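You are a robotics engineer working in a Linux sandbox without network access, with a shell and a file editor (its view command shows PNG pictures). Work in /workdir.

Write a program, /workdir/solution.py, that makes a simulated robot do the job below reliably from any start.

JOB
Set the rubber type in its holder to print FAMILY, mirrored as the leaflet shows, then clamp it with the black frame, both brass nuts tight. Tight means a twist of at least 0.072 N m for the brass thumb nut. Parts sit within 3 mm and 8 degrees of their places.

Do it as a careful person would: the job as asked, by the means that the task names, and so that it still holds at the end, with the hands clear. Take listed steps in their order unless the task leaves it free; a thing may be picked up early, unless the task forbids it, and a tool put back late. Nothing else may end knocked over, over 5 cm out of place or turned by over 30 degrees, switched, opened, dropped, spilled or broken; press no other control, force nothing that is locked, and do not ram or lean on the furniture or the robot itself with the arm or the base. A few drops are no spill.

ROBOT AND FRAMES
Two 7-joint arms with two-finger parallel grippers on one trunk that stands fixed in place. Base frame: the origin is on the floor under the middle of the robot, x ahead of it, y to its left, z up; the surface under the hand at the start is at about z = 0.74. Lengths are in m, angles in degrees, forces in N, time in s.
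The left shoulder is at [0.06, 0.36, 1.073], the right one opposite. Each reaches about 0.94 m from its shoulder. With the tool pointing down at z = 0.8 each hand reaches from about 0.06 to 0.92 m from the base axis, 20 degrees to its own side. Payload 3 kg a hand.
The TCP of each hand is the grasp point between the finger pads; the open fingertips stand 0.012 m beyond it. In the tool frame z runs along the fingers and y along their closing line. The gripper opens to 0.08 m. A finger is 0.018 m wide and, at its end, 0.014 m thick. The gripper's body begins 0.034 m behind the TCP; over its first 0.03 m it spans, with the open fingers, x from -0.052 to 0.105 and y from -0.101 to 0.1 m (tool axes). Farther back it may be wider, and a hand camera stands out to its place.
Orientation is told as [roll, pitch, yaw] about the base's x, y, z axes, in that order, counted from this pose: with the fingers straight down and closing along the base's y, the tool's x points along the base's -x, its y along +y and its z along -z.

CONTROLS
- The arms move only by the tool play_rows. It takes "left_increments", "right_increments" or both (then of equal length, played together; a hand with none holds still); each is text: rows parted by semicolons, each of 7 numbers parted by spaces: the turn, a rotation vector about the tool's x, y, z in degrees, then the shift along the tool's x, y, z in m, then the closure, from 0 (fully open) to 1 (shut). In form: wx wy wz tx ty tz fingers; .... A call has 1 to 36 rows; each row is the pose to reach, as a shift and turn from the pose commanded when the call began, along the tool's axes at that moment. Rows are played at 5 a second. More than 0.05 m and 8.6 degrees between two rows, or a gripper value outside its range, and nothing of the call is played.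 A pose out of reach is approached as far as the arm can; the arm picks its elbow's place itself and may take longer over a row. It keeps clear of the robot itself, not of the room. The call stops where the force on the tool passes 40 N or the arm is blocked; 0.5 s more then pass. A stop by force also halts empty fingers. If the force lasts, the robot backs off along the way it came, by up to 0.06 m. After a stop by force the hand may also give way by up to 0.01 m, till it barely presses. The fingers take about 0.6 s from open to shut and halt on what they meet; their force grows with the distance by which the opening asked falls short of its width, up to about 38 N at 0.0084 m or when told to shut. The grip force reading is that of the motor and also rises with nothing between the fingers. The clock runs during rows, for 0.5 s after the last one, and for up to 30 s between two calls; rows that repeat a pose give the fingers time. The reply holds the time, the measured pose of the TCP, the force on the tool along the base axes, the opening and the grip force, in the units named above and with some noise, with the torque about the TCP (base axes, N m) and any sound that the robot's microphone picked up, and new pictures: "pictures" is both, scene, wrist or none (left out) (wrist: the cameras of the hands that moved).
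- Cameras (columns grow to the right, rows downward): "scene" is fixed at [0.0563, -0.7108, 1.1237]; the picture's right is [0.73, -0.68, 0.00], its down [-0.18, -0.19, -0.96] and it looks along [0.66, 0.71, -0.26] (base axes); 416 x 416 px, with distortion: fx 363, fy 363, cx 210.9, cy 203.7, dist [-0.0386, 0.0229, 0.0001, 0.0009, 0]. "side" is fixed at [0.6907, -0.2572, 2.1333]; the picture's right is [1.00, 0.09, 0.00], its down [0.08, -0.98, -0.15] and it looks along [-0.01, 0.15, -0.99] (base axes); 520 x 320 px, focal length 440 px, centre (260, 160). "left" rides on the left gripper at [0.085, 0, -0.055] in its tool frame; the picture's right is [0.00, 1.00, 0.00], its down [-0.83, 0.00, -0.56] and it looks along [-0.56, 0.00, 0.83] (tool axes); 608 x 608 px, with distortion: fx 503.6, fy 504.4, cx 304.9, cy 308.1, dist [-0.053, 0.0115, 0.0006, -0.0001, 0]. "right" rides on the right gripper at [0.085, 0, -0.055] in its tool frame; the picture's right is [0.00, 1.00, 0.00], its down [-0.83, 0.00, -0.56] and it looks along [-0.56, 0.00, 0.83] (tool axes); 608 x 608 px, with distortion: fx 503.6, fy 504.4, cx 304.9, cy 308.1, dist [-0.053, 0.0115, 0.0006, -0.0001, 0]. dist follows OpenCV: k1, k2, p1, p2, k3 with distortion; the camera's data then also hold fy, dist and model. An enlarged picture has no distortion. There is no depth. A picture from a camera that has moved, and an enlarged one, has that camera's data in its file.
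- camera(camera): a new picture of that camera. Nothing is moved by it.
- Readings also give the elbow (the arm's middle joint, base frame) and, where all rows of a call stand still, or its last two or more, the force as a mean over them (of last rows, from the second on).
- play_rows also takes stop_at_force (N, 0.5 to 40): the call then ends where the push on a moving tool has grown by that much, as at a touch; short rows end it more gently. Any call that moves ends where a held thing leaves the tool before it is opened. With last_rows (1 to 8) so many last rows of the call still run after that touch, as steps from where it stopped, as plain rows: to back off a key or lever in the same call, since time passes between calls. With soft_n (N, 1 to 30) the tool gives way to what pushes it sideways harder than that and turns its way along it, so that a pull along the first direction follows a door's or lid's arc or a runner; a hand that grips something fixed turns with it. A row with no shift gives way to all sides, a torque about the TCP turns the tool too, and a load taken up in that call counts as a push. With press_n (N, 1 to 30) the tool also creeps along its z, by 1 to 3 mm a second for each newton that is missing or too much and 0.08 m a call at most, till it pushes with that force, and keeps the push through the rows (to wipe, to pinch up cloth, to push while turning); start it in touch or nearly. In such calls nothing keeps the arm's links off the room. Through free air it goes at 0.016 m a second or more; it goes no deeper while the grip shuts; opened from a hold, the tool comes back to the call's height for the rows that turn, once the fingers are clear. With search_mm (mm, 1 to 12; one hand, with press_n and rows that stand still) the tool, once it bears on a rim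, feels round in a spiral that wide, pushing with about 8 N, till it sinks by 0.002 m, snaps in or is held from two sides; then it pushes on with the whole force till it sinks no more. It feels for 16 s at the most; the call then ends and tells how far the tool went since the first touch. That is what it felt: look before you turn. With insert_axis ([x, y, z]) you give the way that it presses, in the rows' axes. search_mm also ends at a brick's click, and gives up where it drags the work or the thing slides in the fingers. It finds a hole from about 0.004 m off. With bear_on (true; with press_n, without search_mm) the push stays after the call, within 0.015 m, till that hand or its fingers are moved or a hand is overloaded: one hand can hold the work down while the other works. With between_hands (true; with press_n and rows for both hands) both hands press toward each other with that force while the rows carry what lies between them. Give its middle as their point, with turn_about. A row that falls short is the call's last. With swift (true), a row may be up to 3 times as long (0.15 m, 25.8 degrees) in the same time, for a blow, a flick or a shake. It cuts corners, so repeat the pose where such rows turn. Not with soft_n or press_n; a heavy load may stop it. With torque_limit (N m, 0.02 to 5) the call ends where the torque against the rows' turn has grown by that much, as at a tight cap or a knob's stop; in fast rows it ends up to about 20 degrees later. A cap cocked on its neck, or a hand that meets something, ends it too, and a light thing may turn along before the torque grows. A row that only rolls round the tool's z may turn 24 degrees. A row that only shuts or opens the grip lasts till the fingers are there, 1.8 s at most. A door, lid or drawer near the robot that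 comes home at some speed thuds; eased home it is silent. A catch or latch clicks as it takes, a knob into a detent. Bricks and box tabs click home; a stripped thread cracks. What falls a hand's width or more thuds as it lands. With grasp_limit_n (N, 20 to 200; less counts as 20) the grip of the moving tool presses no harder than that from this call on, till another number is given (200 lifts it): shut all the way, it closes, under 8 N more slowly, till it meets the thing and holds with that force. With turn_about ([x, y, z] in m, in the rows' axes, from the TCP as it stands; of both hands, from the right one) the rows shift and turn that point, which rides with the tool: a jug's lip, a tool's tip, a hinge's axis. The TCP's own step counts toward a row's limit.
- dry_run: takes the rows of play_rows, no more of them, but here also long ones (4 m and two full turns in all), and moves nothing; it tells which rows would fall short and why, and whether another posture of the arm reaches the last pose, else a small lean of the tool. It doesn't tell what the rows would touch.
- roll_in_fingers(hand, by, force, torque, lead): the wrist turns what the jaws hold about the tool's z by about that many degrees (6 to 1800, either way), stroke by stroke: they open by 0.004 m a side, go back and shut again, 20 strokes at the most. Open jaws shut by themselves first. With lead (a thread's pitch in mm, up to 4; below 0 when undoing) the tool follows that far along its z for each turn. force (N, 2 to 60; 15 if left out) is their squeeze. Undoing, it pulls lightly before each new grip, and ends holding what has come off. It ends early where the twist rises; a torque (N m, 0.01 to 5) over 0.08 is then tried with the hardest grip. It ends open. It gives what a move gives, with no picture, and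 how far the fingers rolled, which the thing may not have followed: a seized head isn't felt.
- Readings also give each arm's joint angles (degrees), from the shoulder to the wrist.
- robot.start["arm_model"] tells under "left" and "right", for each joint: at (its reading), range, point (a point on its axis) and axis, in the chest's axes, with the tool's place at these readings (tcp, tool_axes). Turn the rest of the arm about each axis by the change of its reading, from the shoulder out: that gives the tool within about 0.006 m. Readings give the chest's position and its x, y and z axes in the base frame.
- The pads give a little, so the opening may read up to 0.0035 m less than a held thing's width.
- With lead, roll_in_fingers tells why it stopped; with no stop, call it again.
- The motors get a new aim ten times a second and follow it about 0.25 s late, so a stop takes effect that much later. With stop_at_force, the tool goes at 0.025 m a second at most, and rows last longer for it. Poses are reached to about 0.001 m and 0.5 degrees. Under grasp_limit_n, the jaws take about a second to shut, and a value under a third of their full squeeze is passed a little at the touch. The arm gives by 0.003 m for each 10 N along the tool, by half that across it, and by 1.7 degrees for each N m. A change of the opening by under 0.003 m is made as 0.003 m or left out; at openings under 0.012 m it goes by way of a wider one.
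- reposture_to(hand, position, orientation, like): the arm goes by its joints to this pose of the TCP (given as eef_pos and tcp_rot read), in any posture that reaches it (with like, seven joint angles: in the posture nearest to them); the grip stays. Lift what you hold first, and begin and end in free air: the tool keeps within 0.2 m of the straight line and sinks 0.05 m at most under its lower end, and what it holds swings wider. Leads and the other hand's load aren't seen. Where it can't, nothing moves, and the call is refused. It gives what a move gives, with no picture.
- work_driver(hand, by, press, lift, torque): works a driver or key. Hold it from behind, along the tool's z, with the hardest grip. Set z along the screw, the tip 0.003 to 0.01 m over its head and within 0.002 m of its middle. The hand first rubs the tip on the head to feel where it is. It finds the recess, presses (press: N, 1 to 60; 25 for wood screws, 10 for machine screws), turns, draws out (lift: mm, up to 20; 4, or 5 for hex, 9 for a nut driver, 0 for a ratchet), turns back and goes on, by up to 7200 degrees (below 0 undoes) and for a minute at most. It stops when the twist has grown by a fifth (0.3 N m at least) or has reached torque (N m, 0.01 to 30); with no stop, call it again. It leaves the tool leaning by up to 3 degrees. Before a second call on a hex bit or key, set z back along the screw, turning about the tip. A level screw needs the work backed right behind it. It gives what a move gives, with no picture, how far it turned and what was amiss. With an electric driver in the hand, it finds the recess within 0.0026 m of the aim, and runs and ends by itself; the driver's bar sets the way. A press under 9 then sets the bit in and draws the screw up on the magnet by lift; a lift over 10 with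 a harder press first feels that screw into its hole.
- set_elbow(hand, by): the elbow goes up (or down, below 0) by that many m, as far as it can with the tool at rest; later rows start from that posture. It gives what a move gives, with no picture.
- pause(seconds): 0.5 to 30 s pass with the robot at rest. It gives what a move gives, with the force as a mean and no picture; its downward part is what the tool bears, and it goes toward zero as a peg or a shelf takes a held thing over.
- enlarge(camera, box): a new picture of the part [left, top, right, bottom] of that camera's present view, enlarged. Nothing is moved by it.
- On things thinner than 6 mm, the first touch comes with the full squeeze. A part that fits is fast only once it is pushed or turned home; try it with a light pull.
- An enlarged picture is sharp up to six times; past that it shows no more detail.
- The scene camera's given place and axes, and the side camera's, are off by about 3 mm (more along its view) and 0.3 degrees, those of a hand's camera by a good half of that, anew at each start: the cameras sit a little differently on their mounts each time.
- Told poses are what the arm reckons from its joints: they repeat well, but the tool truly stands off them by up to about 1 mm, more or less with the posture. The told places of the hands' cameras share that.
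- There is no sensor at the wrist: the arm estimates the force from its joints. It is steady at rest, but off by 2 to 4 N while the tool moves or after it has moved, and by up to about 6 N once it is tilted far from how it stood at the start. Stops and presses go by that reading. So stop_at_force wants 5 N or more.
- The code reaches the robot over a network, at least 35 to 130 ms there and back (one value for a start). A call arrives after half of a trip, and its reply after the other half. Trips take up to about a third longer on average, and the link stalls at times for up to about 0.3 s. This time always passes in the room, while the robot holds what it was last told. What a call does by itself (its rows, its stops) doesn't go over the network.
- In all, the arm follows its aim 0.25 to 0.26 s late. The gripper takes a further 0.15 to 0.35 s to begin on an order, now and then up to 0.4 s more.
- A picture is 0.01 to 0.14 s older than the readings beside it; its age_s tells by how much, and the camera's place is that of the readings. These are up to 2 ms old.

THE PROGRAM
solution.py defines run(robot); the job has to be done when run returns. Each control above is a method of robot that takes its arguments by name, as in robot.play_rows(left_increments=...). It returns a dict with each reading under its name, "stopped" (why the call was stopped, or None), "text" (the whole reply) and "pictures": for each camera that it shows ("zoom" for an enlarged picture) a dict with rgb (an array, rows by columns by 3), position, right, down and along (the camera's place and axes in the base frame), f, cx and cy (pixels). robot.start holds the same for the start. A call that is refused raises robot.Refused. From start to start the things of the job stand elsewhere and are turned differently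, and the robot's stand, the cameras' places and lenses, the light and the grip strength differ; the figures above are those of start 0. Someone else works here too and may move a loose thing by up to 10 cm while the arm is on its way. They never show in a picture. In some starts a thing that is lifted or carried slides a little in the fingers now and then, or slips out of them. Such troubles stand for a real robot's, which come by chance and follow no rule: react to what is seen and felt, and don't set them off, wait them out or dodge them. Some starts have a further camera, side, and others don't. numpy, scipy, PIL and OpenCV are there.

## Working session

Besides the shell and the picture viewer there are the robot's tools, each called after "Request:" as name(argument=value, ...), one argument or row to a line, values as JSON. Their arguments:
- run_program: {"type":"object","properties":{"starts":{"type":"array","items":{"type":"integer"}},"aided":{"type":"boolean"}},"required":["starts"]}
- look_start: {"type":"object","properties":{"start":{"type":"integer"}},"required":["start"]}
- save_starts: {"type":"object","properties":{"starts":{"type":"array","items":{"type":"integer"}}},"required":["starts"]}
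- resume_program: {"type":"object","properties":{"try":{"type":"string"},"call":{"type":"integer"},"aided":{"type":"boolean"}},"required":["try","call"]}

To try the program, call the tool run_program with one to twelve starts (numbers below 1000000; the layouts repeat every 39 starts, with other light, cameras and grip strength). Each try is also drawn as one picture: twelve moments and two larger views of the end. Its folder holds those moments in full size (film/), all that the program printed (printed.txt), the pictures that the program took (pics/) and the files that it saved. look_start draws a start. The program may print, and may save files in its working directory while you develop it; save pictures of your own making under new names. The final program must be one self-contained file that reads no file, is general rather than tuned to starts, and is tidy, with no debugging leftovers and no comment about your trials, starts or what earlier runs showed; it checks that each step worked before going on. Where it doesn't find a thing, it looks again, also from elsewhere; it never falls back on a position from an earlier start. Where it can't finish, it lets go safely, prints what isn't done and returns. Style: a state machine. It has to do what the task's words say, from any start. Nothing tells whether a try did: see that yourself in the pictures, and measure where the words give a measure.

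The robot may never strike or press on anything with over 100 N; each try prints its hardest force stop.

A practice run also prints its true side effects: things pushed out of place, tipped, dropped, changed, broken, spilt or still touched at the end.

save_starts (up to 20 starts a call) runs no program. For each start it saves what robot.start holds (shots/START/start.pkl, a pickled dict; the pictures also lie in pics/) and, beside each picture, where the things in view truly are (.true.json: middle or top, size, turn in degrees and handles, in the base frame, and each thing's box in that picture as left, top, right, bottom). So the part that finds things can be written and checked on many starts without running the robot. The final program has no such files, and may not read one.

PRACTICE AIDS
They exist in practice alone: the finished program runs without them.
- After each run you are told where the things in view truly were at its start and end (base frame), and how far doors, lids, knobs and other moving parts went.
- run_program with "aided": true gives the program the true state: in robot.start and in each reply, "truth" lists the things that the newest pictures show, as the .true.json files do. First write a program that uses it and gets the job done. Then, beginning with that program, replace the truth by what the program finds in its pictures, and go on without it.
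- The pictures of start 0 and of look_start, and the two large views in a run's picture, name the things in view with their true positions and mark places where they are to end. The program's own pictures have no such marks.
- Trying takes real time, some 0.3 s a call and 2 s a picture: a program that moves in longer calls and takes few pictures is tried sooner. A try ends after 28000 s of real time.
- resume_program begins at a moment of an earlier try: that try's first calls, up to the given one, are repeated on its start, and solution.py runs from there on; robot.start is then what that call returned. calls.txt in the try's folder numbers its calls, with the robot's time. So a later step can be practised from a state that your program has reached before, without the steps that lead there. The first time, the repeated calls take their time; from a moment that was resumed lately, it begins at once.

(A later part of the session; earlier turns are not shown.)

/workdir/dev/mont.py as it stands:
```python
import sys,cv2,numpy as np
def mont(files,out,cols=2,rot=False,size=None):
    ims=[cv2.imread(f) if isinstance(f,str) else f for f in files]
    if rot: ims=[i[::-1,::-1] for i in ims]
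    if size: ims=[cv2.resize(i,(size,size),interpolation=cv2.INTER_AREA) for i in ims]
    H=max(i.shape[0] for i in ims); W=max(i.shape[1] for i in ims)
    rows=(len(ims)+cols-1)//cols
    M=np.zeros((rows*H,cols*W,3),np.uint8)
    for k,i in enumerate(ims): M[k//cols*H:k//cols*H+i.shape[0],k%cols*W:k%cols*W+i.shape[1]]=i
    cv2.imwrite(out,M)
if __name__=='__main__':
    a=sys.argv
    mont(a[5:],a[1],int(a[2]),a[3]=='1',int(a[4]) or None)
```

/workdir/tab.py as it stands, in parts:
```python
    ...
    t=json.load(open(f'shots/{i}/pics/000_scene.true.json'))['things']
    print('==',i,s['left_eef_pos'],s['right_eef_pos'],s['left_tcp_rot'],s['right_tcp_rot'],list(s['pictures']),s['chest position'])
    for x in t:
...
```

View /tmp/a.png

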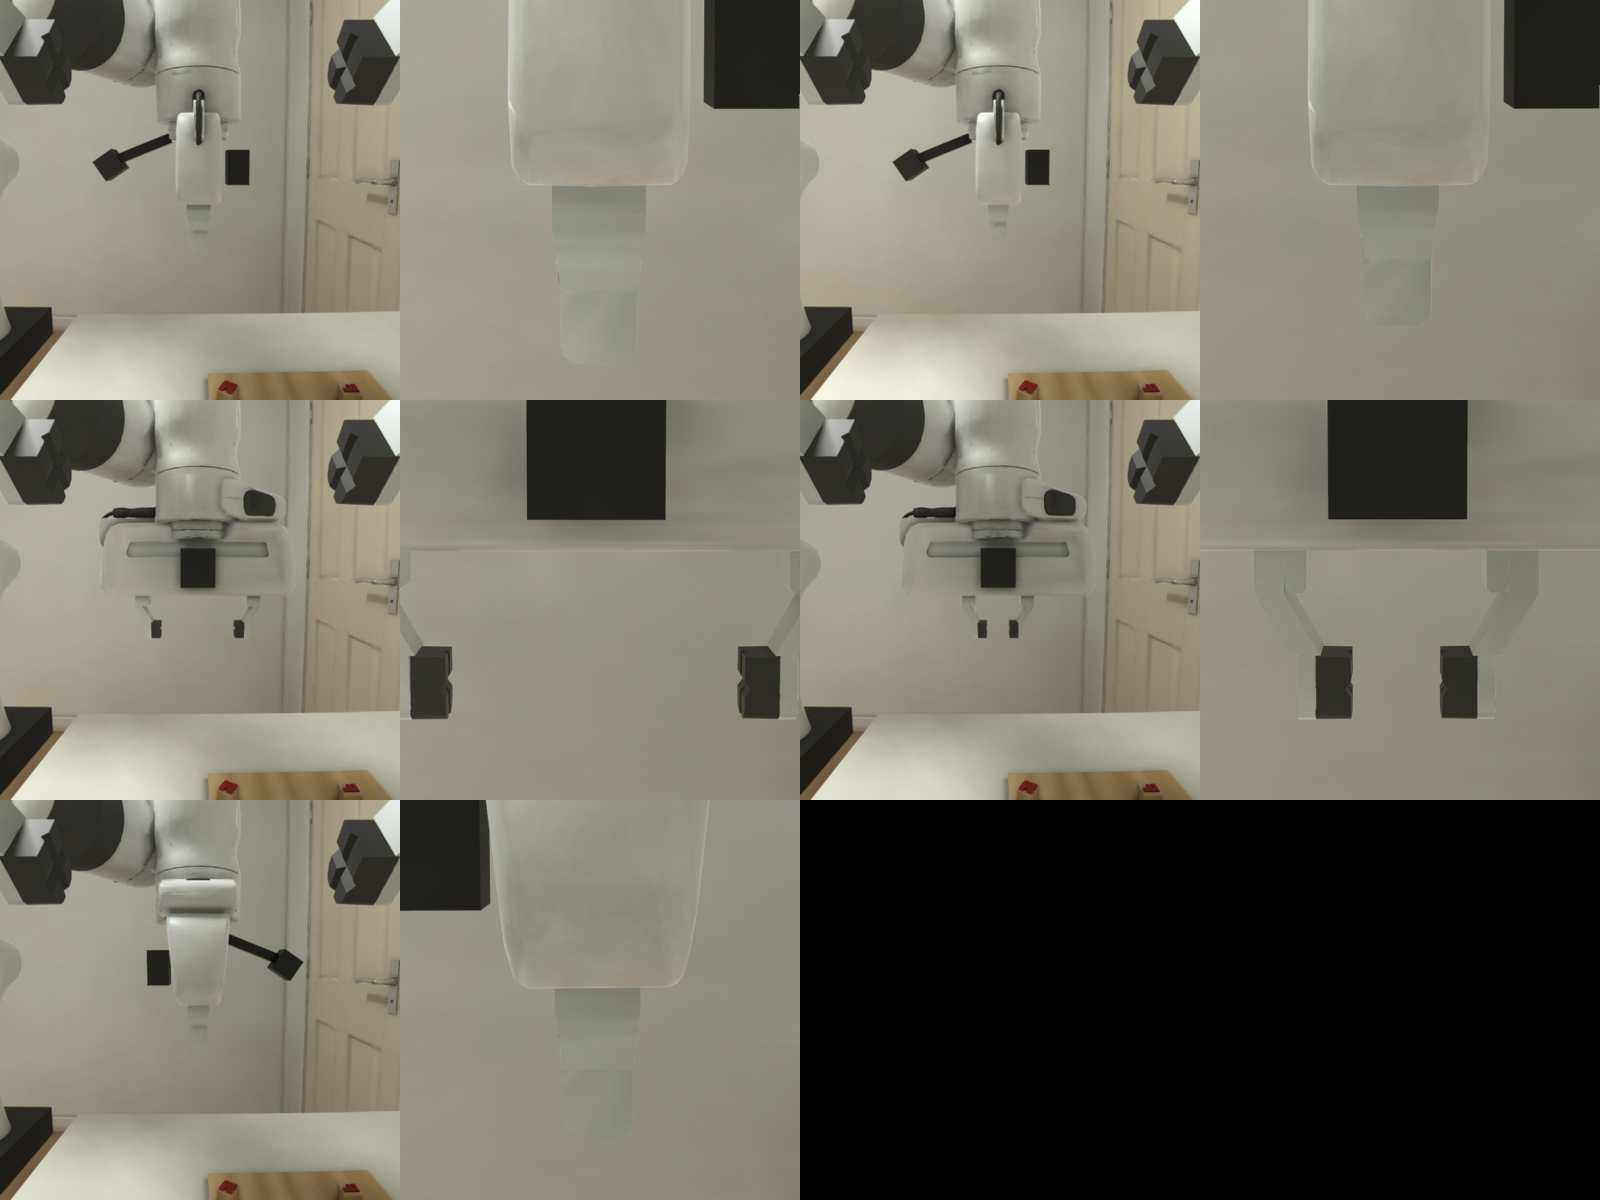

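View /tmp/b.png

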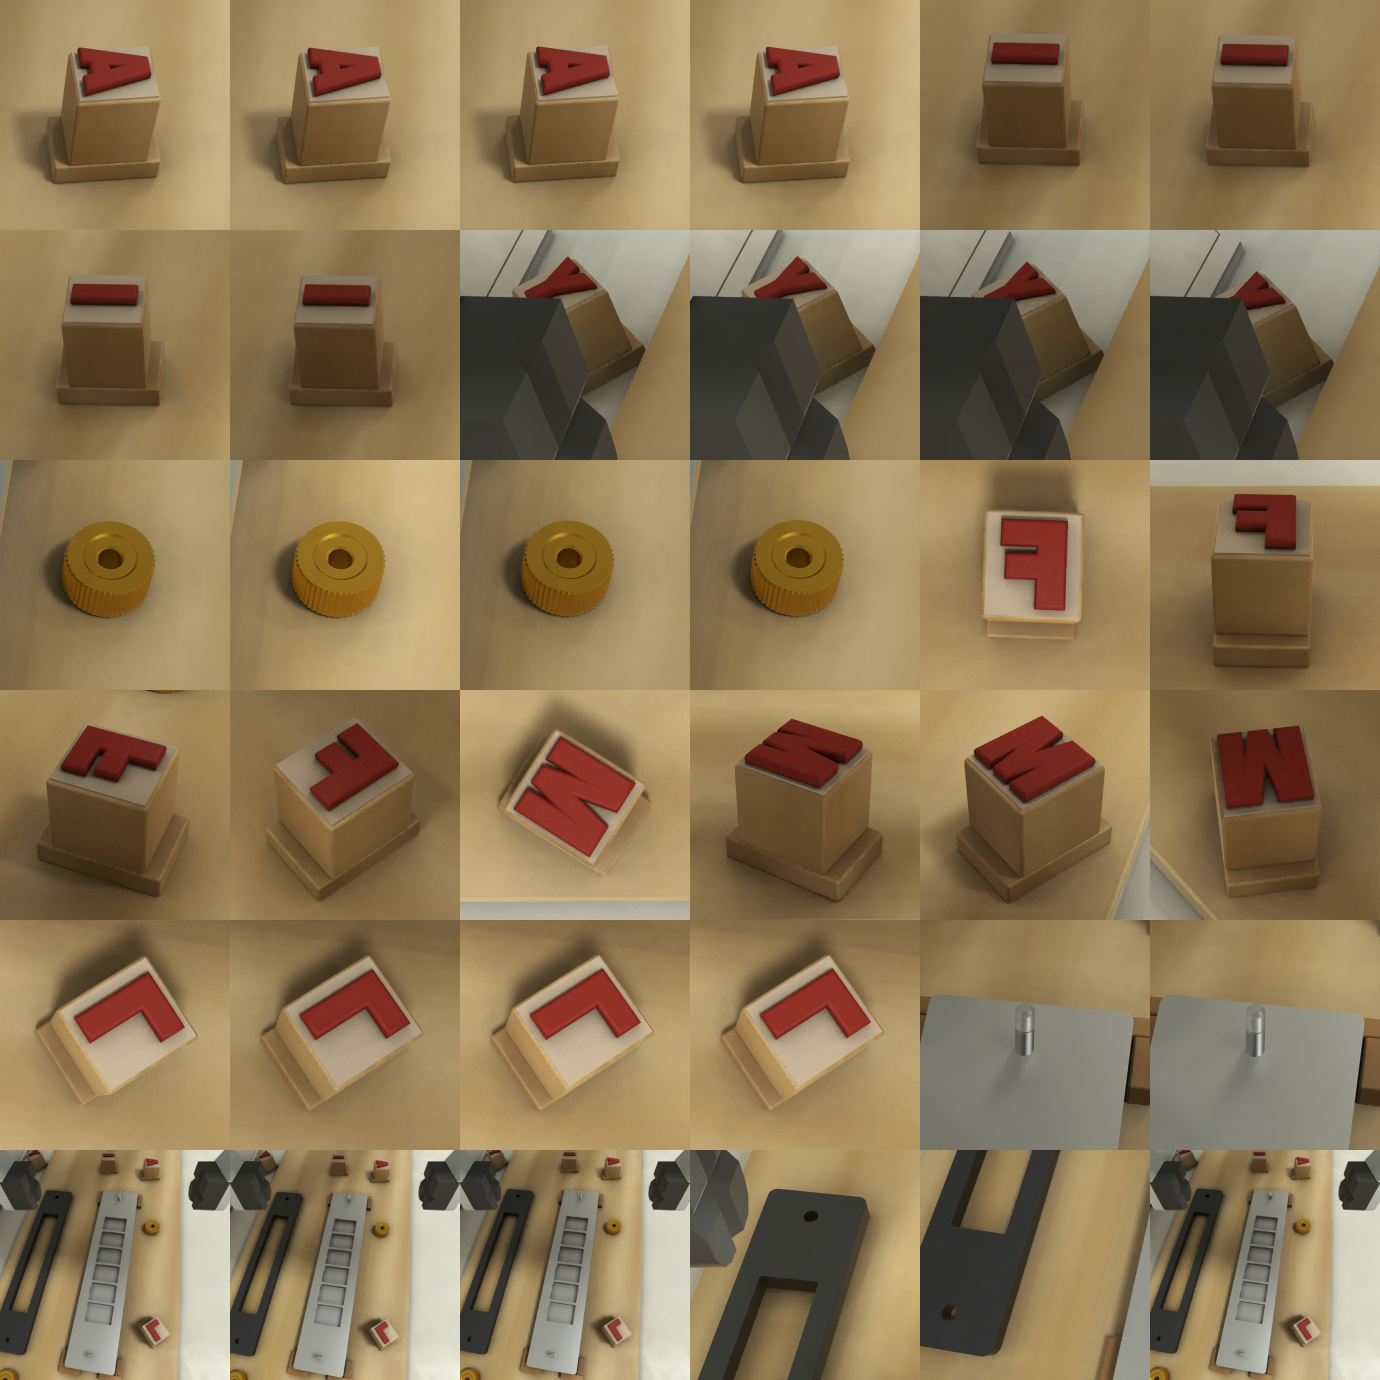

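```bash
cd /workdir; cat > dev/base.py <<'E'
import math, pickle, time
import cv2
import numpy as np
from scipy.spatial.transform import Rotation
DOWN = np.diag([-1.0, 1.0, -1.0])
UP = np.array([0.0, 0.0, 1.0])
def turn(v): return cv2.Rodrigues(np.asarray(v, float))[0]
def turn_of(m): return Rotation.from_matrix(m).as_rotvec()
def rot_z(d): return turn([0,0,math.radians(d)])
def ori(r=0,p=0,y=0): return Rotation.from_euler('xyz',[r,p,y],degrees=True).as_matrix()@DOWN
def split(R):
    ax=np.cross(UP,-R[:,2]); s=np.linalg.norm(ax)
    swing=ax/max(s,1e-9)*math.atan2(s,-R[2,2])
    F=turn(-swing)@R@DOWN
    return swing, math.degrees(math.atan2(F[1,0],F[0,0]))
class Arm:
    def __init__(s,robot,side):
        s.r=robot; s.side=side; s.last=robot.start; s.g=min(max(1-robot.start[side+'_opening']/0.08,0),1)
        s.mid=60 if side=='right' else -60
    def pose(s):
        return np.array(s.last[s.side+'_eef_pos']), ori(*s.last[s.side+'_tcp_rot'])
    def un(s,y): return (y-s.mid+180)%360-180+s.mid
    def rows(s,p,R,g=None,v=0.04,w=7,hold=1):
        p0,Ra=s.pose(); g=s.g if g is None else g
        s0,y0=split(Ra); s1,y1=split(R); y0=s.un(y0); y1=s.un(y1)
        n=max(1,int(math.ceil(max(np.linalg.norm(p-p0)/v,(abs(y1-y0)+np.degrees(np.linalg.norm(s1-s0)))/w))))
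        out=[]
        for f in [(i+1)/n for i in range(n)]+[1]*hold:
            Rf=turn(s0+f*(s1-s0))@rot_z(y0+f*(y1-y0))@DOWN
            out.append((p0+f*(p-p0),Rf,g))
        return out
    def play(s,rows,**k):
        p0,Ra=s.pose()
        t=';'.join(' '.join(f'{x:.5f}' for x in [*np.degrees(turn_of(Ra.T@R)),*(Ra.T@(p-p0)),g]) for p,R,g in rows)
        s.last=s.r.play_rows(**{s.side+'_increments':t},pictures='none',**k)
        if s.last['stopped']: print('STOP',s.side,s.last['stopped'],s.pose()[0])
        return s.last
    def go(s,p,R,g=None,v=0.04,w=7,hold=1,**k):
        p=np.array(p,float)
        while True:
            rows=s.rows(p,R,g,v,w,hold)
            if len(rows)<=24+hold: break
            if s.play(rows[:22])['stopped']: return s.last
        if g is not None: s.g=g
        return s.play(rows,**k)
    def look(s): return s.r.camera(camera=s.side)
    def st(s):
        return ' '.join(f"{k}={s.last[s.side+'_'+k]}" for k in ['eef_pos','tcp_rot','force','torque','opening','gripper_force'])
def find(tr,name): return [t for t in tr if name in t['name']]
CAMT=np.array([0.085,0,-0.055]); ALONG=np.array([-0.5624,0,0.8269])
def campose(a):
    p,R=a.pose(); return p+R@CAMT, R@np.array([0,1,0.]), R@np.array([-.8269,0,-.5624]), R@ALONG
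def view(a,P,yaw,pitch,D,roll=0,**k):
    R=ori(roll,pitch,yaw); p=np.array(P)-D*(R@ALONG)-R@CAMT
    return a.go(p,R,hold=2,**k)
def tag(z,a):
    z['tcp']=a.pose(); z['side']=a.side; z['opening']=a.last[a.side+'_opening']; z['joints']=a.last[a.side+'_joint angles']; return z
def zoom(a,P,size):
    c,r,d,l=campose(a); q=np.array(P)-c; z=q@l
    u=304.9+503.6*(q@r)/z; v=308+503.6*(q@d)/z; h=max(503.6*size/z/2,51)
    h=min(h,303); u=min(max(u,h),608-h); v=min(max(v,h),608-h)
    res=a.r.enlarge(camera=a.side,box=[int(u-h),int(v-h),int(u-h)+int(2*h),int(v-h)+int(2*h)])
    return tag(res['pictures']['zoom'],a)
def full(a): return tag(a.look()['pictures'][a.side],a)
E
cat dev/base.py > solution.py; cat >> solution.py <<'E'
def run(robot):
    tr=robot.start['truth']
    L=Arm(robot,'left'); R=Arm(robot,'right')
    log={}
    def add(k,z): log.setdefault(k,[]).append(z)
    H=np.array(find(tr,'holder')[0]['centre'])
    L.go([0.45,0.45,1.0],ori(0,0,0),g=0)
    R.go([0.45,-0.25,0.85],ori(0,0,0))
    for g in (0,0.3,0.6,0.8):
        R.go([0.45,-0.25,0.85],ori(0,0,0),g=g,hold=5); add('pads',full(R))
    R.go([0.45,-0.25,0.85],ori(0,0,0),g=0,hold=3)
    for d in (0.0002,0.0002,0.0002,-0.0002,-0.0002,0.0005,-0.0005,0.001,0.01,-0.01):
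        p,Q=R.pose(); R.go(p+[0,d,0],Q); print(d,R.pose()[0]-p,R.last['right_tcp_rot'],R.last['right_force'])
    for yaw,pitch in [(0,34),(0,0),(90,0),(90,34),(180,20),(-70,10),(0,-20)]:
        r=view(R,H,yaw,pitch,0.26); print(yaw,pitch,r['right_eef_pos'],r['right_tcp_rot'],r['right_joint angles'])
        add('holder',full(R))
        for dy in (-0.085,0,0.085): add('holder',zoom(R,H+[0,dy,0],0.1))
    for pitch in (-30,34):
        view(R,H+[0,-0.113,0.01],0,pitch,0.16); add('stud',zoom(R,H+[0,-0.113,0.008],0.035))
    F=np.array(find(tr,'frame')[0]['centre'])
    for yaw,pitch in [(0,20),(0,-10),(60,0),(-60,0)]:
        view(R,F,yaw,pitch,0.27)
        add('frame',full(R))
        for dy in (-0.09,0.09): add('frame',zoom(R,F+[0,dy,0],0.1))
    R.go([0.55,-0.2,1.0],ori(0,0,0))
    view(R,[0.88,H[1]-0.05,0.87],0,-30,0.5); add('leaf',full(R))
    view(R,[0.88,H[1]-0.25,0.87],70,-30,0.4); add('leaf',full(R))
    view(R,[0.88,H[1]-0.25,0.85],0,-30,0.35); add('leaf',full(R))
    for name in ['type a','type i','type y','nut','type f','type m','type l']:
        t=find(tr,name)[-1]; P=np.array(t['centre']); a=R if P[1]<H[1] else L; s=1 if a is R else -1
        if a is L and name=='type f': R.go([0.5,-0.4,1.0],ori(0,0,0))
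        for yaw,pitch in [(0,30 if name!='type y' else 10),(0,-20),(70*s,-10),(-50*s,0)]:
            view(a,P,yaw,pitch,0.2); add(name,zoom(a,P,0.055))
    for yaw,pitch in [(0,34),(-90,0),(-170,20),(70,10),(0,-20)]:
        r=view(L,H,yaw,pitch,0.26); print(yaw,pitch,r['left_eef_pos'],r['left_tcp_rot'],r['left_joint angles'])
        add('holder',full(L))
    pickle.dump((log,tr,robot.start),open('log.pkl','wb'))
E
```

```text
(no output)
```

Request:
run_program(
  starts=[11],
  aided=true,
)

```text
start 11: the program ran to its end; ended at 220 s after 152 calls; force stops 0; side effects: none; picture: runs/006_start11/film.png
truly, at the start (base frame, m): rubber type f middle [0.697, 0.158, 0.765], turned -92.0 degrees; rubber type a middle [0.57, -0.257, 0.765], turned 102.0 degrees; rubber type m middle [0.539, 0.165, 0.765], turned 148.0 degrees; rubber type i middle [0.645, -0.265, 0.765], turned -85.0 degrees; rubber type l middle [0.548, 0.006, 0.765], turned 40.0 degrees; rubber type y middle [0.787, -0.269, 0.756], turned 139.0 degrees; black clamp frame middle [0.72, -0.07, 0.753], turned -90.0 degrees; brass thumb nut middle [0.707, 0.084, 0.754], turned 124.0 degrees; brass thumb nut middle [0.559, -0.143, 0.754], turned 135.0 degrees; metal type holder middle [0.615, -0.07, 0.764], turned -90.0 degrees; rubber type board middle [0.64, -0.07, 0.748], turned -90.0 degrees; foam sticker f middle [0.59, -0.573, 0.754], turned -90.0 degrees; word stamp leaflet middle [0.918, -0.124, 0.873], turned -89.0 degrees; foam sticker p middle [0.668, -0.573, 0.754], turned -90.0 degrees; foam sticker r middle [0.746, -0.573, 0.754], turned -90.0 degrees
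truly, at the end (base frame, m): rubber type f middle [0.697, 0.158, 0.765], turned -92.0 degrees; rubber type a middle [0.57, -0.257, 0.765], turned 102.0 degrees; rubber type m middle [0.539, 0.165, 0.765], turned 148.0 degrees; rubber type i middle [0.645, -0.265, 0.765], turned -85.0 degrees; rubber type l middle [0.548, 0.006, 0.765], turned 40.0 degrees; rubber type y middle [0.787, -0.269, 0.756], turned 139.0 degrees; black clamp frame middle [0.72, -0.07, 0.753], turned -90.0 degrees; brass thumb nut middle [0.707, 0.084, 0.754], turned 124.0 degrees; brass thumb nut middle [0.559, -0.143, 0.754], turned 135.0 degrees; metal type holder middle [0.615, -0.07, 0.764], turned -90.0 degrees; rubber type board middle [0.64, -0.07, 0.748], turned -90.0 degrees; foam sticker f middle [0.59, -0.573, 0.754], turned -90.0 degrees; foam sticker p middle [0.668, -0.573, 0.754], turned -90.0 degrees; red foam heart middle [0.587, -0.639, 0.754], turned -90.0 degrees; foam sticker c middle [0.668, -0.639, 0.754], turned -90.0 degrees; foam sticker r middle [0.746, -0.573, 0.754], turned -90.0 degrees
0.0002 [0. 0. 0.] [0.0, -0.1, 0.3] [-0.1, 0.9, -1.6]
0.0002 [0. 0. 0.] [0.0, -0.1, 0.3] [0.1, 0.8, -1.9]
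0.0002 [-1.0e-04  1.5e-03 -1.0e-04] [0.0, -0.1, 0.3] [1.0, 0.2, -1.2]
-0.0002 [0. 0. 0.] [0.0, -0.1, 0.3] [0.9, 0.1, -1.4]
-0.0002 [0. 0. 0.] [0.0, -0.1, 0.3] [1.2, 0.1, -1.4]
0.0005 [0. 0. 0.] [0.0, -0.1, 0.3] [0.9, 0.3, -1.6]
-0.0005 [0. 0. 0.] [0.0, -0.1, 0.3] [1.1, 0.2, -1.4]
0.001 [0. 0. 0.] [0.0, -0.1, 0.3] [1.2, 0.1, -1.5]
0.01 [0.0002 0.0103 0.    ] [-0.1, 0.0, 0.3] [0.4, -0.4, -0.5]
-0.01 [-0.0003 -0.0101  0.0002] [0.0, -0.1, 0.2] [0.4, 0.0, -1.6]
0 34 [0.6543, -0.0703, 0.9296] [-0.1, 34.1, -0.2] [16.3, 53.6, 10.1, 56.2, 5.5, 102.0, 24.4]
0 0 [0.554, -0.0702, 0.9244] [0.2, 0.1, 0.2] [21.6, 15.4, 8.9, 121.8, -3.2, 43.1, 32.3]
90 0 [0.6149, -0.1311, 0.9236] [0.2, 0.2, 89.8] [5.1, 20.4, 18.1, 115.3, -8.9, 45.9, -61.4]
90 34 [0.6147, -0.0315, 0.931] [0.1, 33.7, 90.0] [29.3, 38.9, 11.7, 83.0, -32.6, 84.1, -39.1]
180 20 [0.6176, -0.0697, 0.9351] [0.1, 20.2, -179.7] [2.1, 20.0, 26.0, 120.6, -39.0, 28.0, -122.3]
-70 10 [0.6035, -0.0394, 0.9321] [0.1, 9.8, -70.3] [28.5, 22.7, 0.2, 109.5, 13.2, 47.0, 90.0]
0 -20 [0.5025, -0.0703, 0.8935] [-0.2, -19.9, 0.3] [38.2, 10.2, -6.6, 140.3, -36.8, 15.6, 66.0]
0 34 [0.6352, -0.0611, 0.9227] [3.9, 28.7, 8.2] [26.7, 73.9, 21.6, 21.3, -3.9, 109.8, 44.1]
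-90 0 [0.6147, -0.0093, 0.9243] [-0.1, 0.4, -89.7] [3.8, 34.9, 35.0, 98.1, -24.0, 54.9, -41.7]
-170 20 [0.6171, -0.0695, 0.935] [0.3, 20.1, -170.0] [7.6, 36.6, 38.2, 98.4, -51.5, 48.6, -98.3]
70 10 [0.6034, -0.1009, 0.9318] [-0.3, 9.9, 69.9] [28.3, 35.9, 12.5, 89.6, 2.6, 51.7, 106.6]
0 -20 [0.5028, -0.0695, 0.8937] [0.0, -19.9, -0.3] [37.1, 21.9, 7.8, 120.9, -37.5, 27.8, 75.7]
```

```bash
cd /workdir; cat > dev/cal.py <<'E'
import sys; sys.path.insert(0,'/workdir/dev')
from base import *
from scipy.optimize import least_squares
from mont import mont
class View:
    def __init__(s,z):
        K=np.array([[z['f'],0,z['cx']],[0,z.get('fy',z['f']),z['cy']],[0,0,1]])
        rgb=z['rgb']; s.zoom='dist' not in z
        if not s.zoom: rgb=cv2.undistort(rgb,K,z['dist'])
        s.rgb=rgb; s.f=K[[0,1],[0,1]]; s.c=K[:2,2].copy()
        u,_,vt=np.linalg.svd(np.array([z['right'],z['down'],z['along']])); s.A0=u@vt; s.p0=np.array(z['position'])
        s.A=s.A0; s.p=s.p0; s.z=z; s.off=0
        s.log=np.log(cv2.GaussianBlur(rgb.astype(np.float32),(0,0),0.8)+12)
    def set(s,d,e=np.zeros(6),off=0):
        s.p=s.p0+s.A0.T@d[:3]+e[:3]; s.A=turn(d[3:]).T@s.A0@turn(e[3:]).T; s.off=off
    def proj(s,P):
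        q=(P-s.p)@s.A.T; return q[...,:2]/q[...,2:]*s.f+s.c+s.off
    def back(s,uv,z):
        d=np.c_[(np.atleast_2d(uv)-s.c-s.off)/s.f,np.ones(len(np.atleast_2d(uv)))]@s.A
        return s.p+d*((z-s.p[2])/d[:,2:])
    def rect(s,R,t,half,res):
        g=np.mgrid[-half[1]:half[1]:res,-half[0]:half[0]:res]
        P=np.stack([g[1],-g[0],0*g[0]],-1)@R.T+t; uv=s.proj(P).astype(np.float32)
        return cv2.remap(s.rgb,uv[...,0],uv[...,1],cv2.INTER_LINEAR)
def line(a,b,n1,n2,r,n,trim=0.12):
    a,b=np.array(a,float),np.array(b,float); f=np.linspace(trim,1-trim,n)[:,None]
    t=(b-a)/np.linalg.norm(b-a)
    return np.c_[a+f*(b-a),np.tile(np.r_[t,n1,n2,r],(n,1))]
def ring(hx,hy,z,nz,r,n,cx=0,cy=0,sgn=1,trim=0.12):
    o=[]
    for s in (1,-1):
        o.append(line([cx-hx,cy+s*hy,z],[cx+hx,cy+s*hy,z],[0,0,nz],[0,s*sgn,0],r,n[0],trim))
        o.append(line([cx+s*hx,cy-hy,z],[cx+s*hx,cy+hy,z],[0,0,nz],[s*sgn,0,0],r,n[1],trim))
    return o
def posts(hx,hy,z0,z1,r,n):
    return [line([a*hx,b*hy,z0],[a*hx,b*hy,z1],[a,0,0],[0,b,0],r,n,0.2) for a in (1,-1) for b in (1,-1)]
def circle(cx,cy,z,rad,nz,sgn,r,n):
    a=np.arange(n)*2*np.pi/n; c,s=np.cos(a),np.sin(a); o=0*a
    return [np.c_[cx+rad*c,cy+rad*s,z+o,-s,c,o,o,o,o+nz,sgn*c,sgn*s,o,o+r]]
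def hits(P,eye,lo,hi):
    d=eye-P; d=np.where(abs(d)<1e-9,1e-9,d)
    a,b=(np.array(lo)-P)/d,(np.array(hi)-P)/d
    t0=np.minimum(a,b).max(1); t1=np.maximum(a,b).min(1)
    return (t1>t0)&(t1>0)&(t0<1)
def outline(E,eye):
    P,T,N1,N2,r=E[:,:3],E[:,3:6],E[:,6:9],E[:,9:12],E[:,12:13]
    v=eye-P; v/=np.linalg.norm(v,axis=1,keepdims=True)
    f1,f2=(v*N1).sum(1),(v*N2).sum(1)
    m=np.cross(T,v); m/=np.linalg.norm(m,axis=1,keepdims=True)+1e-9
    m*=np.sign((m*(N1+N2)).sum(1))[:,None]
    both=(f1>0)&(f2>0)
    m[both]=(N1+N2)[both]*0.7071
    return P-r*(N1+N2)+r*m,((f1>0.12)|(f2>0.12))&~(both&(np.minimum(f1,f2)<0.08)),both
def search(v,uv,nr,rng):
    k=np.arange(-rng-1,rng+1.01,0.5); tg=nr[:,::-1]*[1,-1]; prof=0
    for o in (-2,0,2):
        g=(uv[:,None]+k[None,:,None]*nr[:,None]+o*tg[:,None]).astype(np.float32)
        prof=prof+cv2.remap(v.log,g[...,0],g[...,1],cv2.INTER_LINEAR)/3
    d=np.linalg.norm(prof[:,4:]-prof[:,:-4],axis=2)/2; k=k[2:-2]
    w=d*np.exp(-0.5*(k/rng*1.2)**2); i=w.argmax(1).clip(1,len(k)-2); n=np.arange(len(i))
    a,b,c=d[n,i-1],d[n,i],d[n,i+1]
    return k[i]+0.5*np.clip(0.5*(a-c)/np.minimum(a-2*b+c,-1e-9),-1,1),b
def fingers_hide(v,P):
    p,R=v.z['tcp']; Q=(P-p)@R; e=(v.p0-p)@R; h=v.z['opening']/2; m=np.zeros(len(P),bool)
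    for s in (1,-1):
        y=sorted([s*(h-0.003),s*(h+0.03)]); m|=hits(Q,e,[-0.014,y[0],-0.04],[0.014,y[1],0.014])
    return m
def match(v,E,boxes,R,t,rng_mm):
    eye=(v.p-t)@R; Q,vis,both=outline(E,eye)
    for lo,hi in boxes: vis&=~hits(E[:,:3],eye,np.array(lo)+1e-4,np.array(hi)-1e-4)
    W=Q@R.T+t; uv=v.proj(W); vis&=(uv>12).all(1)&(uv<596).all(1)&~fingers_hide(v,W)
    i=np.nonzero(vis)[0]
    if len(i)<5: return None
    tg=v.proj(W[i]+1e-3*E[i,3:6]@R.T)-uv[i]; tg/=np.linalg.norm(tg,axis=1,keepdims=True); nr=tg[:,::-1]*[1,-1]
    sc=v.f[0]/np.linalg.norm(v.p-W[i].mean(0))/1000
    o,g=search(v,uv[i],nr,max(2,rng_mm*sc)); k=g>0.012
    return i[k],(uv[i]+o[:,None]*nr)[k],nr[k],sc,np.minimum(g[k]/0.04,1)
def draw(v,E,m,R,t):
    im=v.rgb[...,::-1].copy()
    if m is not None:
        uv=v.proj(outline(E,(v.p-t)@R)[0][m[0]]@R.T+t)
        for a,b in zip(uv,m[1]):
            cv2.circle(im,tuple((a*16).astype(int)),20,(0,255,0),-1,cv2.LINE_AA,4); cv2.circle(im,tuple((b*16).astype(int)),10,(0,0,255),-1,cv2.LINE_AA,4)
    return im[::-1,::-1]
def bundle(groups,dims,free,mounts,ranges=(3,2,1.2,0.8,0.5,0.5),fixmount=False,slack=(0.3,0.05)):
    """groups: list of dict(build,R,t,views); units mm"""
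    views=[v for g in groups for v in g['views']]; keys={}
    for v in views: keys.setdefault((v.z['side'],tuple(v.p0.round(4))),len(keys))
    nf,ng=len(free),len(groups)
    x=np.zeros(nf+13+6*ng+6*len(keys)); x[:nf]=[dims[k] for k in free]; x[nf:nf+13]=mounts
    S=np.r_[[1e-3]*3,[np.pi/180]*3]
    def unpack(x):
        d=dict(dims); d.update(zip(free,x[:nf])); m=x[nf:nf+13]
        for v in views:
            k=nf+13+6*ng+6*keys[(v.z['side'],tuple(v.p0.round(4)))]
            v.set((m[:6] if v.z['side']=='right' else m[6:12])*S,x[k:k+6]*S,m[12])
        out=[]
        for j,g in enumerate(groups):
            e=x[nf+13+6*j:nf+19+6*j]*S
            out.append((*g['build']({k:a/1000 for k,a in d.items()}),turn(e[3:])@g['R'],g['t']+e[:3]))
        return d,out
    for rng in ranges:
        d,out=unpack(x); M=[[match(v,*o,rng) for v in g['views']] for g,o in zip(groups,out)]
        def res(x):
            d,out=unpack(x); r=[]
            for g,(E,B,R,t),ms in zip(groups,out,M):
                for v,m in zip(g['views'],ms):
                    if m is None: continue
                    uv=v.proj(outline(E[m[0]],(v.p-t)@R)[0]@R.T+t); e=((uv-m[1])*m[2]).sum(1)/m[3]/(rng/4)
                    r.append(m[4]*np.sign(e)*np.sqrt(np.log1p(e*e)))
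            r.append((x[nf+13+6*ng:].reshape(-1,6)/np.repeat(slack,3)).ravel()*2)
            r.append((x[nf:nf+13]-mounts)/(1e-3 if fixmount else np.r_[([2]*3+[.2]*3)*2,1])*2)
            r.append((x[:nf]-[dims[k] for k in free])/2)
            return np.concatenate(r)
        x=least_squares(res,x,max_nfev=5).x
    d,out=unpack(x)
    print({k:round(d[k],2) for k in free}); print('mount',x[nf:nf+13].round(2))
    for o in out: print('pose',(o[3]*1000).round(2),Rotation.from_matrix(o[2]).as_euler('xyz',degrees=True).round(2))
    print('slack sd',x[nf+13+6*ng:].reshape(-1,6).std(0).round(3))
    return d,x[nf:nf+13],out,M
def holder(d):
    E=ring(d['hx'],d['hy'],0,1,d['hr'],(40,10))
    B=[]
    for k in range(6):
        c=(k-2.5)*d['pitch']; E+=ring(d['px'],d['py'],0,1,d['pr'],(5,6),cx=c,sgn=-1,trim=0.15)
    return np.vstack(E),B
def frame(d):
    E=ring(d['fx'],d['fy'],0,1,d['fr'],(40,10))+ring(d['fx'],d['fy'],-d['fz'],-1,d['fr'],(40,10))+ring(d['wx'],d['wy'],0,1,d['fr'],(30,8),sgn=-1)+ring(d['wx'],d['wy'],-d['fz'],-1,d['fr'],(30,8),sgn=-1)
    for s in (1,-1): E+=circle(s*d['holex'],0,0,d['holer'],1,-1,0,16)
    B=[([-d['fx'],d['wy'],-d['fz']],[d['fx'],d['fy'],0]),([-d['fx'],-d['fy'],-d['fz']],[d['fx'],-d['wy'],0]),([d['wx'],-d['fy'],-d['fz']],[d['fx'],d['fy'],0]),([-d['fx'],-d['fy'],-d['fz']],[-d['wx'],d['fy'],0])]
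    return np.vstack(E),B
def block(d):
    x,y,Y,h,H,r=d['bx'],d['by'],d['bY'],d['bh'],d['bH'],d['br']
    E=ring(x,y,H,1,r,(8,8))+posts(x,y,h,H,r,8)+ring(x,Y,0,-1,r,(8,10))+ring(x,Y,h,1,r,(8,10))+posts(x,Y,0,h,r,3)
    return np.vstack(E),[([-x,-y,0],[x,y,H]),([-x,-Y,0],[x,Y,h])]
E
cat > /tmp/c1.py <<'E'
import sys; sys.path.insert(0,'/workdir/dev')
from cal import *
log,tr,st=pickle.load(open('/workdir/runs/006_start11/log.pkl','rb'))
dims=dict(hx=128,hy=28,hr=0.5,pitch=26,px=11.6,py=16.6,pr=0.3,fx=126,fy=23,fz=8,fr=0.4,wx=77.5,wy=14,holex=113,holer=3)
G=[dict(build=holder,R=rot_z(-90),t=np.array([.615,-.07,.763]),views=[View(z) for z in log['holder']]),dict(build=frame,R=rot_z(-90),t=np.array([.72,-.07,.757]),views=[View(z) for z in log['frame']])]
d,m,out,M=bundle(G,dims,['pitch','px','py','fx','fy','wx','wy','holex','holer','fz','hy','hx'],np.zeros(13),ranges=(4,3,2,1.2,0.8,0.5))
pickle.dump((d,m),open('/tmp/c1.pkl','wb'))
mont([draw(G[g]['views'][i],out[g][0],M[g][i],*out[g][2:]) for g,i in [(0,2),(0,5),(0,25),(1,1)]],'/tmp/a.png',2)
E
time python3 /tmp/c1.py
```

```text
{'pitch': np.float64(25.66), 'px': np.float64(12.91), 'py': np.float64(16.65), 'fx': np.float64(127.34), 'fy': np.float64(23.33), 'wx': np.float64(77.91), 'wy': np.float64(13.01), 'holex': np.float64(113.06), 'holer': np.float64(3.14), 'fz': np.float64(7.69), 'hy': np.float64(28.51), 'hx': np.float64(129.77)}
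mount [ 0.39  0.96  1.93  0.17 -0.12 -0.04  0.87  0.66  0.19  0.17 -0.12 -0.07
 -0.45]
pose [616.3  -69.43 764.78] [  0.1   -0.09 -89.84]
pose [721.55 -69.48 757.32] [ 8.000e-02 -1.400e-01 -8.989e+01]
slack sd [0.205 0.31  0.185 0.036 0.029 0.031]
real	1m13.676s
user	1m18.606s
sys	0m0.896s
```

View /tmp/a.png

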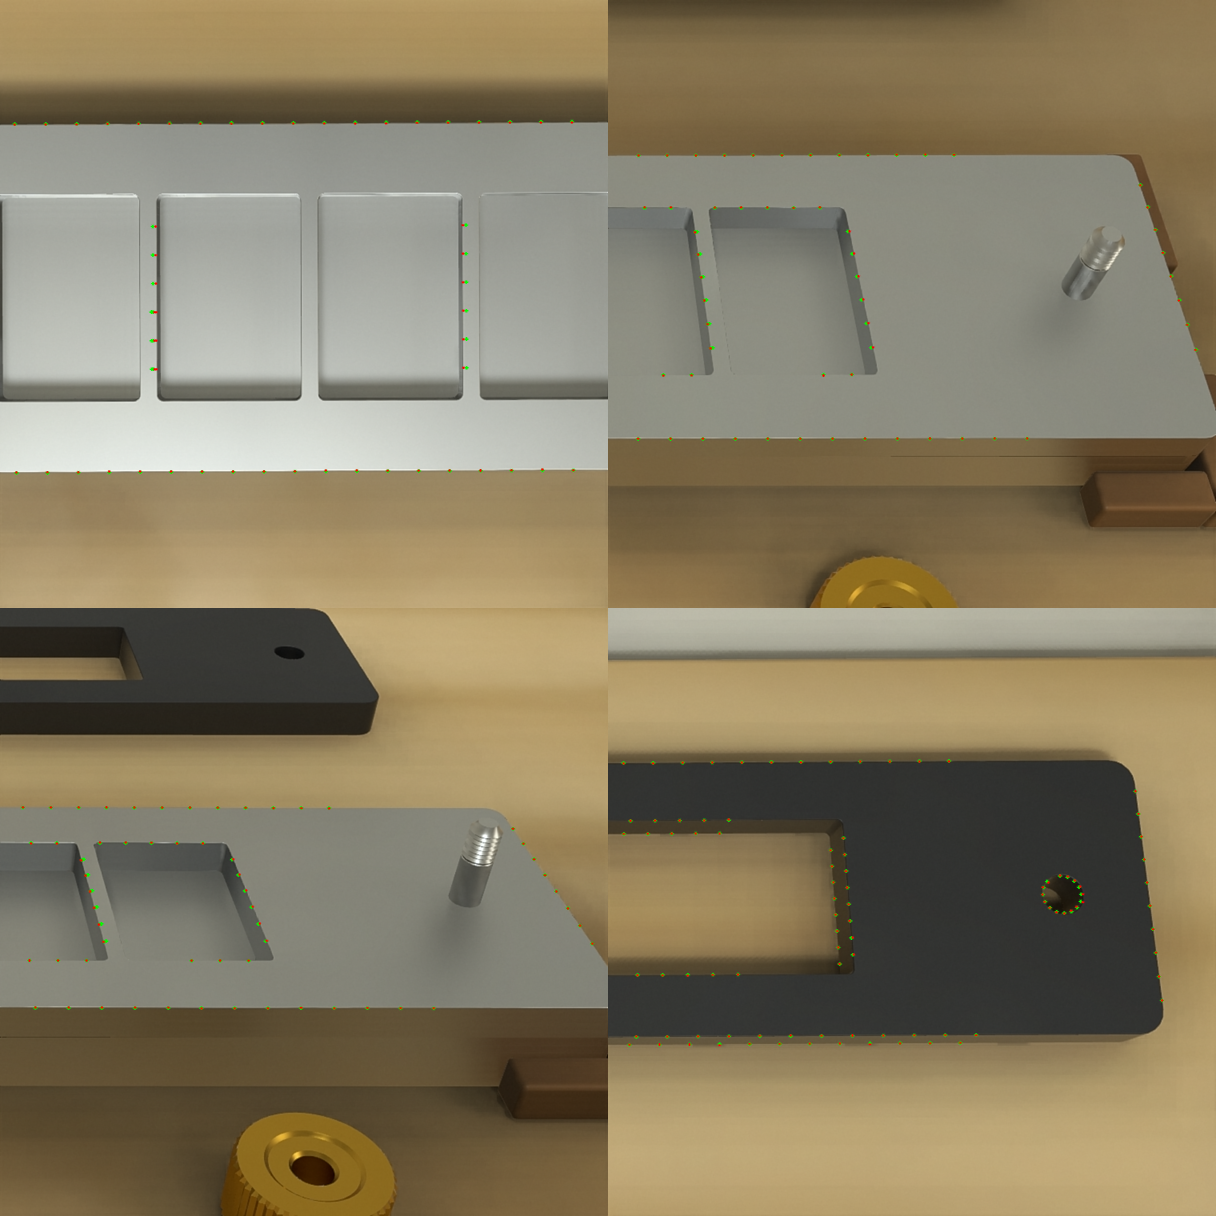

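```bash
cd /workdir; python3 - <<'E'
import re
s=open('dev/cal.py').read()
s=s.replace("s.f=K[[0,1],[0,1]];","s.f=K[[0,1],[0,1]]; s.f0=s.f;")
s=s.replace("            v.set((m[:6]","            v.f=v.f0*(1+d.get(('fz_' if v.zoom and 'fz_' in d else 'ff_')+('' if v.z['side']=='right' else 'l'),0)/100)\n            v.set((m[:6]")
s=s.replace("for k in range(6):\n        c=","for k in range(6 if d.get('pockets',0) else 0):\n        c=")
s=s.replace("round(d[k],2)","round(float(d[k]),2)")
open('dev/cal.py','w').write(s)
E
cat > /tmp/c1.py <<'E'
import sys; sys.path.insert(0,'/workdir/dev')
from cal import *
log,tr,st=pickle.load(open('/workdir/runs/006_start11/log.pkl','rb'))
print({k:v for k,v in log['holder'][0].items() if k!='rgb'},{k:v for k,v in log['holder'][2].items() if k!='rgb'})
dims=dict(hx=128,hy=28,hr=0.3,pitch=26,px=11.6,py=16.6,pr=0.3,fx=126,fy=23,fz=8,fr=0.3,wx=77.5,wy=13,holex=112,holer=3,fz_=0,ff_=0,ff_l=0)
G=[dict(build=holder,R=rot_z(-90),t=np.array([.615,-.07,.765]),views=[View(z) for z in log['holder']]),dict(build=frame,R=rot_z(-90),t=np.array([.72,-.07,.757]),views=[View(z) for z in log['frame']])]
d,m,out,M=bundle(G,dims,['fz_','ff_','ff_l','fx','fy','wx','wy','holex','holer','fz','hy','hx'],np.zeros(13),ranges=(4,2,1.0,0.5))
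pickle.dump((d,m),open('/tmp/c1.pkl','wb'))
E
time python3 /tmp/c1.py
```

```text
{'position': array([ 0.6149, -0.0686,  1.0229]), 'right': array([ 0.0026,  1.    , -0.0011]), 'down': array([ 1.    , -0.0026,  0.0024]), 'along': array([ 0.0023, -0.0011, -1.    ]), 'f': 503.6, 'cx': 304.9, 'cy': 308.1, 'fy': 504.4, 'dist': array([-0.053 ,  0.0115,  0.0006, -0.0001,  0.    ]), 'model': 'radial', 'age_s': 0.021, 'tcp': (array([ 0.6543, -0.0703,  0.9296]), array([[-8.28055290e-01,  2.51215292e-03, -5.60640817e-01],
       [ 2.89046998e-03,  9.99995800e-01,  2.11674586e-04],
       [ 5.60638995e-01, -1.44523719e-03, -8.28059073e-01]])), 'side': 'right', 'opening': 0.08, 'joints': [16.3, 53.6, 10.1, 56.2, 5.5, 102.0, 24.4]} {'position': array([ 0.6148, -0.0687,  1.0229]), 'right': array([ 0.0027,  1.    , -0.0011]), 'down': array([ 1.    , -0.0027,  0.0025]), 'along': array([ 0.0025, -0.0012, -1.    ]), 'f': 1571.9, 'cx': 303.5, 'cy': 307.4, 'age_s': 0.038, 'tcp': (array([ 0.6543, -0.0703,  0.9296]), array([[-8.28055290e-01,  2.51215292e-03, -5.60640817e-01],
       [ 2.89046998e-03,  9.99995800e-01,  2.11674586e-04],
       [ 5.60638995e-01, -1.44523719e-03, -8.28059073e-01]])), 'side': 'right', 'opening': 0.08, 'joints': [16.3, 53.6, 10.1, 56.2, 5.5, 102.0, 24.4]}
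{'fz_': -0.19, 'ff_': -0.09, 'ff_l': -0.2, 'fx': 127.55, 'fy': 23.35, 'wx': 78.06, 'wy': 13.05, 'holex': 113.28, 'holer': 3.14, 'fz': 7.65, 'hy': 28.51, 'hx': 129.89}
mount [ 0.49  0.64  1.84  0.11 -0.13 -0.07  0.78  0.09  0.37  0.05 -0.09 -0.1
 -0.39]
pose [616.27 -69.46 764.86] [  0.18  -0.09 -89.8 ]
pose [721.53 -69.47 757.27] [  0.12  -0.16 -89.87]
slack sd [0.201 0.281 0.165 0.033 0.028 0.031]
real	0m44.646s
user	0m47.996s
sys	0m0.581s
```

```bash
cd /workdir; cat > /tmp/c1.py <<'E'
import sys; sys.path.insert(0,'/workdir/dev')
from cal import *
log,tr,st=pickle.load(open('/workdir/runs/006_start11/log.pkl','rb'))
ex=[]
for s in ('right',):
    z=st['pictures'][s]; z.update(side=s,tcp=(np.array(st[s+'_eef_pos']),ori(*st[s+'_tcp_rot'])),opening=0.08); ex.append(z)
ex+=log['stud']+log['leaf']+log['frame'][::3]+log['pads'][:1]
dims=dict(hx=129,hy=28.2,hr=0.3,pitch=26,px=11.6,py=16.6,pr=0.3,fx=127,fy=23.2,fz=8,fr=0.3,wx=77.5,wy=13,holex=112,holer=3,fz_=0,ff_=0,ff_l=0)
G=[dict(build=holder,R=rot_z(-90),t=np.array([.616,-.0695,.765]),views=[View(z) for z in log['holder']+ex]),dict(build=frame,R=rot_z(-90),t=np.array([.7215,-.0695,.757]),views=[View(z) for z in log['frame']+log['holder'][4:28:4]+ex[:1]+log['leaf']])]
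d,m,out,M=bundle(G,dims,['fx','fy','wx','wy','holex','holer','fz','hy','hx'],np.zeros(13),ranges=(4,2,1.0,0.6))
pickle.dump((d,m),open('/tmp/c1.pkl','wb'))
V=G[0]['views']; R,t=out[0][2:]
ims=[V[i].rect(R,t+R@[x,0,0],(0.05,0.03),1e-4)[...,::-1] for i,x in [(2,0),(1,0.085),(5,0.085),(10,0)]]
mont(ims,'/tmp/a.png',2)
E
time python3 /tmp/c1.py
```

```text
{'fx': 126.11, 'fy': 23.11, 'wx': 77.18, 'wy': 12.89, 'holex': 112.11, 'holer': 2.9, 'fz': 7.31, 'hy': 28.16, 'hx': 128.27}
mount [ 0.54  0.45  4.54  0.06 -0.15  0.14  1.2   0.03  2.86  0.01 -0.19  0.1
 -0.37]
pose [616.29 -69.41 765.07] [ 2.800e-01 -7.000e-02 -9.004e+01]
pose [721.42 -69.44 757.07] [ 7.000e-02 -1.000e-01 -9.006e+01]
slack sd [0.201 0.273 0.153 0.039 0.028 0.027]
real	0m59.733s
user	1m3.919s
sys	0m0.860s
```

```bash
cd /workdir; cat > /tmp/c2.py <<'E'
import sys; sys.path.insert(0,'/workdir/dev')
from cal import *
log,tr,st=pickle.load(open('/workdir/runs/006_start11/log.pkl','rb'))
d,m=pickle.load(open('/tmp/c1.pkl','rb'))
d.update(hx=128,hy=28,fx=126,fy=23,hr=0.1,fr=0.1,bx=11,by=12.5,bY=16,bh=6,bH=28.5,br=0.7)
G=[dict(build=holder,R=rot_z(-90),t=np.array([.6163,-.0694,.765]),views=[View(z) for z in log['holder']]),dict(build=frame,R=rot_z(-90),t=np.array([.7214,-.0694,.757]),views=[View(z) for z in log['frame']])]
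d,m,out,M=bundle(G,d,['wx','wy','holex','holer','fz'],m,ranges=(2,1.0,0.5))
V=G[0]['views']; R,t=out[0][2:]
ims=[V[i].rect(R,t+R@[x,0,0],(0.045,0.03),1e-4)[...,::-1] for i,x in [(2,0),(1,0.085),(5,0.085),(13,0.085)]]
for im in ims[:1]:
    g=im.astype(float).mean(2)
    for prof,c in ((g[200:400].mean(0),450),(g[:,500:640].mean(1),300)):
        dd=np.gradient(prof); pk=[i for i in range(1,len(dd)-1) if abs(dd[i])>1.5 and abs(dd[i])>=abs(dd[i-1]) and abs(dd[i])>abs(dd[i+1])]
        print([(round((i-c)/10,1),round(dd[i])) for i in pk])
mont(ims,'/tmp/a.png',2)
G=[]
for n in 'famil':
    t=find(tr,'type '+n)[0]
    G.append(dict(build=block,R=rot_z(t['yaw']),t=np.array(t['centre'])+[0.001,0.0005,-0.0158],views=[View(z) for z in log['type '+n]]))
d,m2,out,M=bundle(G,d,['bx','by','bY','bh','bH'],m,ranges=(2,1.5,1.0,0.6,0.4),fixmount=True)
mont([draw(G[g]['views'][i],out[g][0],M[g][i],*out[g][2:]) for g,i in [(0,1),(0,2),(1,2),(2,3)]],'/tmp/b.png',2)
pickle.dump((d,m,[o[2:] for o in out]),open('/tmp/c2.pkl','wb'))
E
time python3 /tmp/c2.py
```

```text
{'wx': 77.19, 'wy': 12.94, 'holex': 111.98, 'holer': 3.08, 'fz': 7.5}
mount [ 0.62  0.59  5.06  0.08 -0.16 -0.02  1.08 -0.01  3.66 -0.01 -0.13 -0.06
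 -0.35]
pose [616.28 -69.39 765.12] [ 2.700e-01 -8.000e-02 -8.986e+01]
pose [721.68 -69.48 756.92] [  0.17  -0.16 -89.93]
slack sd [0.186 0.271 0.206 0.033 0.027 0.029]
[(-27.5, -16), (-27.3, 12), (-24.7, -30), (-24.1, 21), (-23.5, 4), (-1.5, -15), (-1.3, 20), (-1.0, -2), (1.2, -14), (1.5, 4), (2.0, 4), (23.9, -18), (24.6, 20), (27.2, -12), (27.4, 5)]
[(-28.0, 26), (-16.8, 15), (-16.4, 7), (-16.2, -11), (13.4, -4), (14.1, -5), (16.2, -10), (16.7, 40), (28.0, -36)]
{'bx': 10.76, 'by': 11.84, 'bY': 15.72, 'bh': 7.05, 'bH': 29.15}
mount [ 0.62  0.59  5.06  0.08 -0.16 -0.02  1.08 -0.01  3.66 -0.01 -0.13 -0.06
 -0.35]
pose [697.42 158.05 748.63] [ -0.95  -0.26 -92.12]
pose [ 570.74 -255.65  748.3 ] [  0.89  -0.84 101.3 ]
pose [539.61 164.97 748.53] [5.7000e-01 1.3000e-01 1.4697e+02]
pose [ 645.45 -263.96  748.72] [ -1.3   -0.54 -85.31]
pose [548.9    6.35 748.71] [ 0.88 -0.21 40.77]
slack sd [0.195 0.207 0.107 0.019 0.018 0.009]
real	0m46.779s
user	0m51.681s
sys	0m0.552s
```

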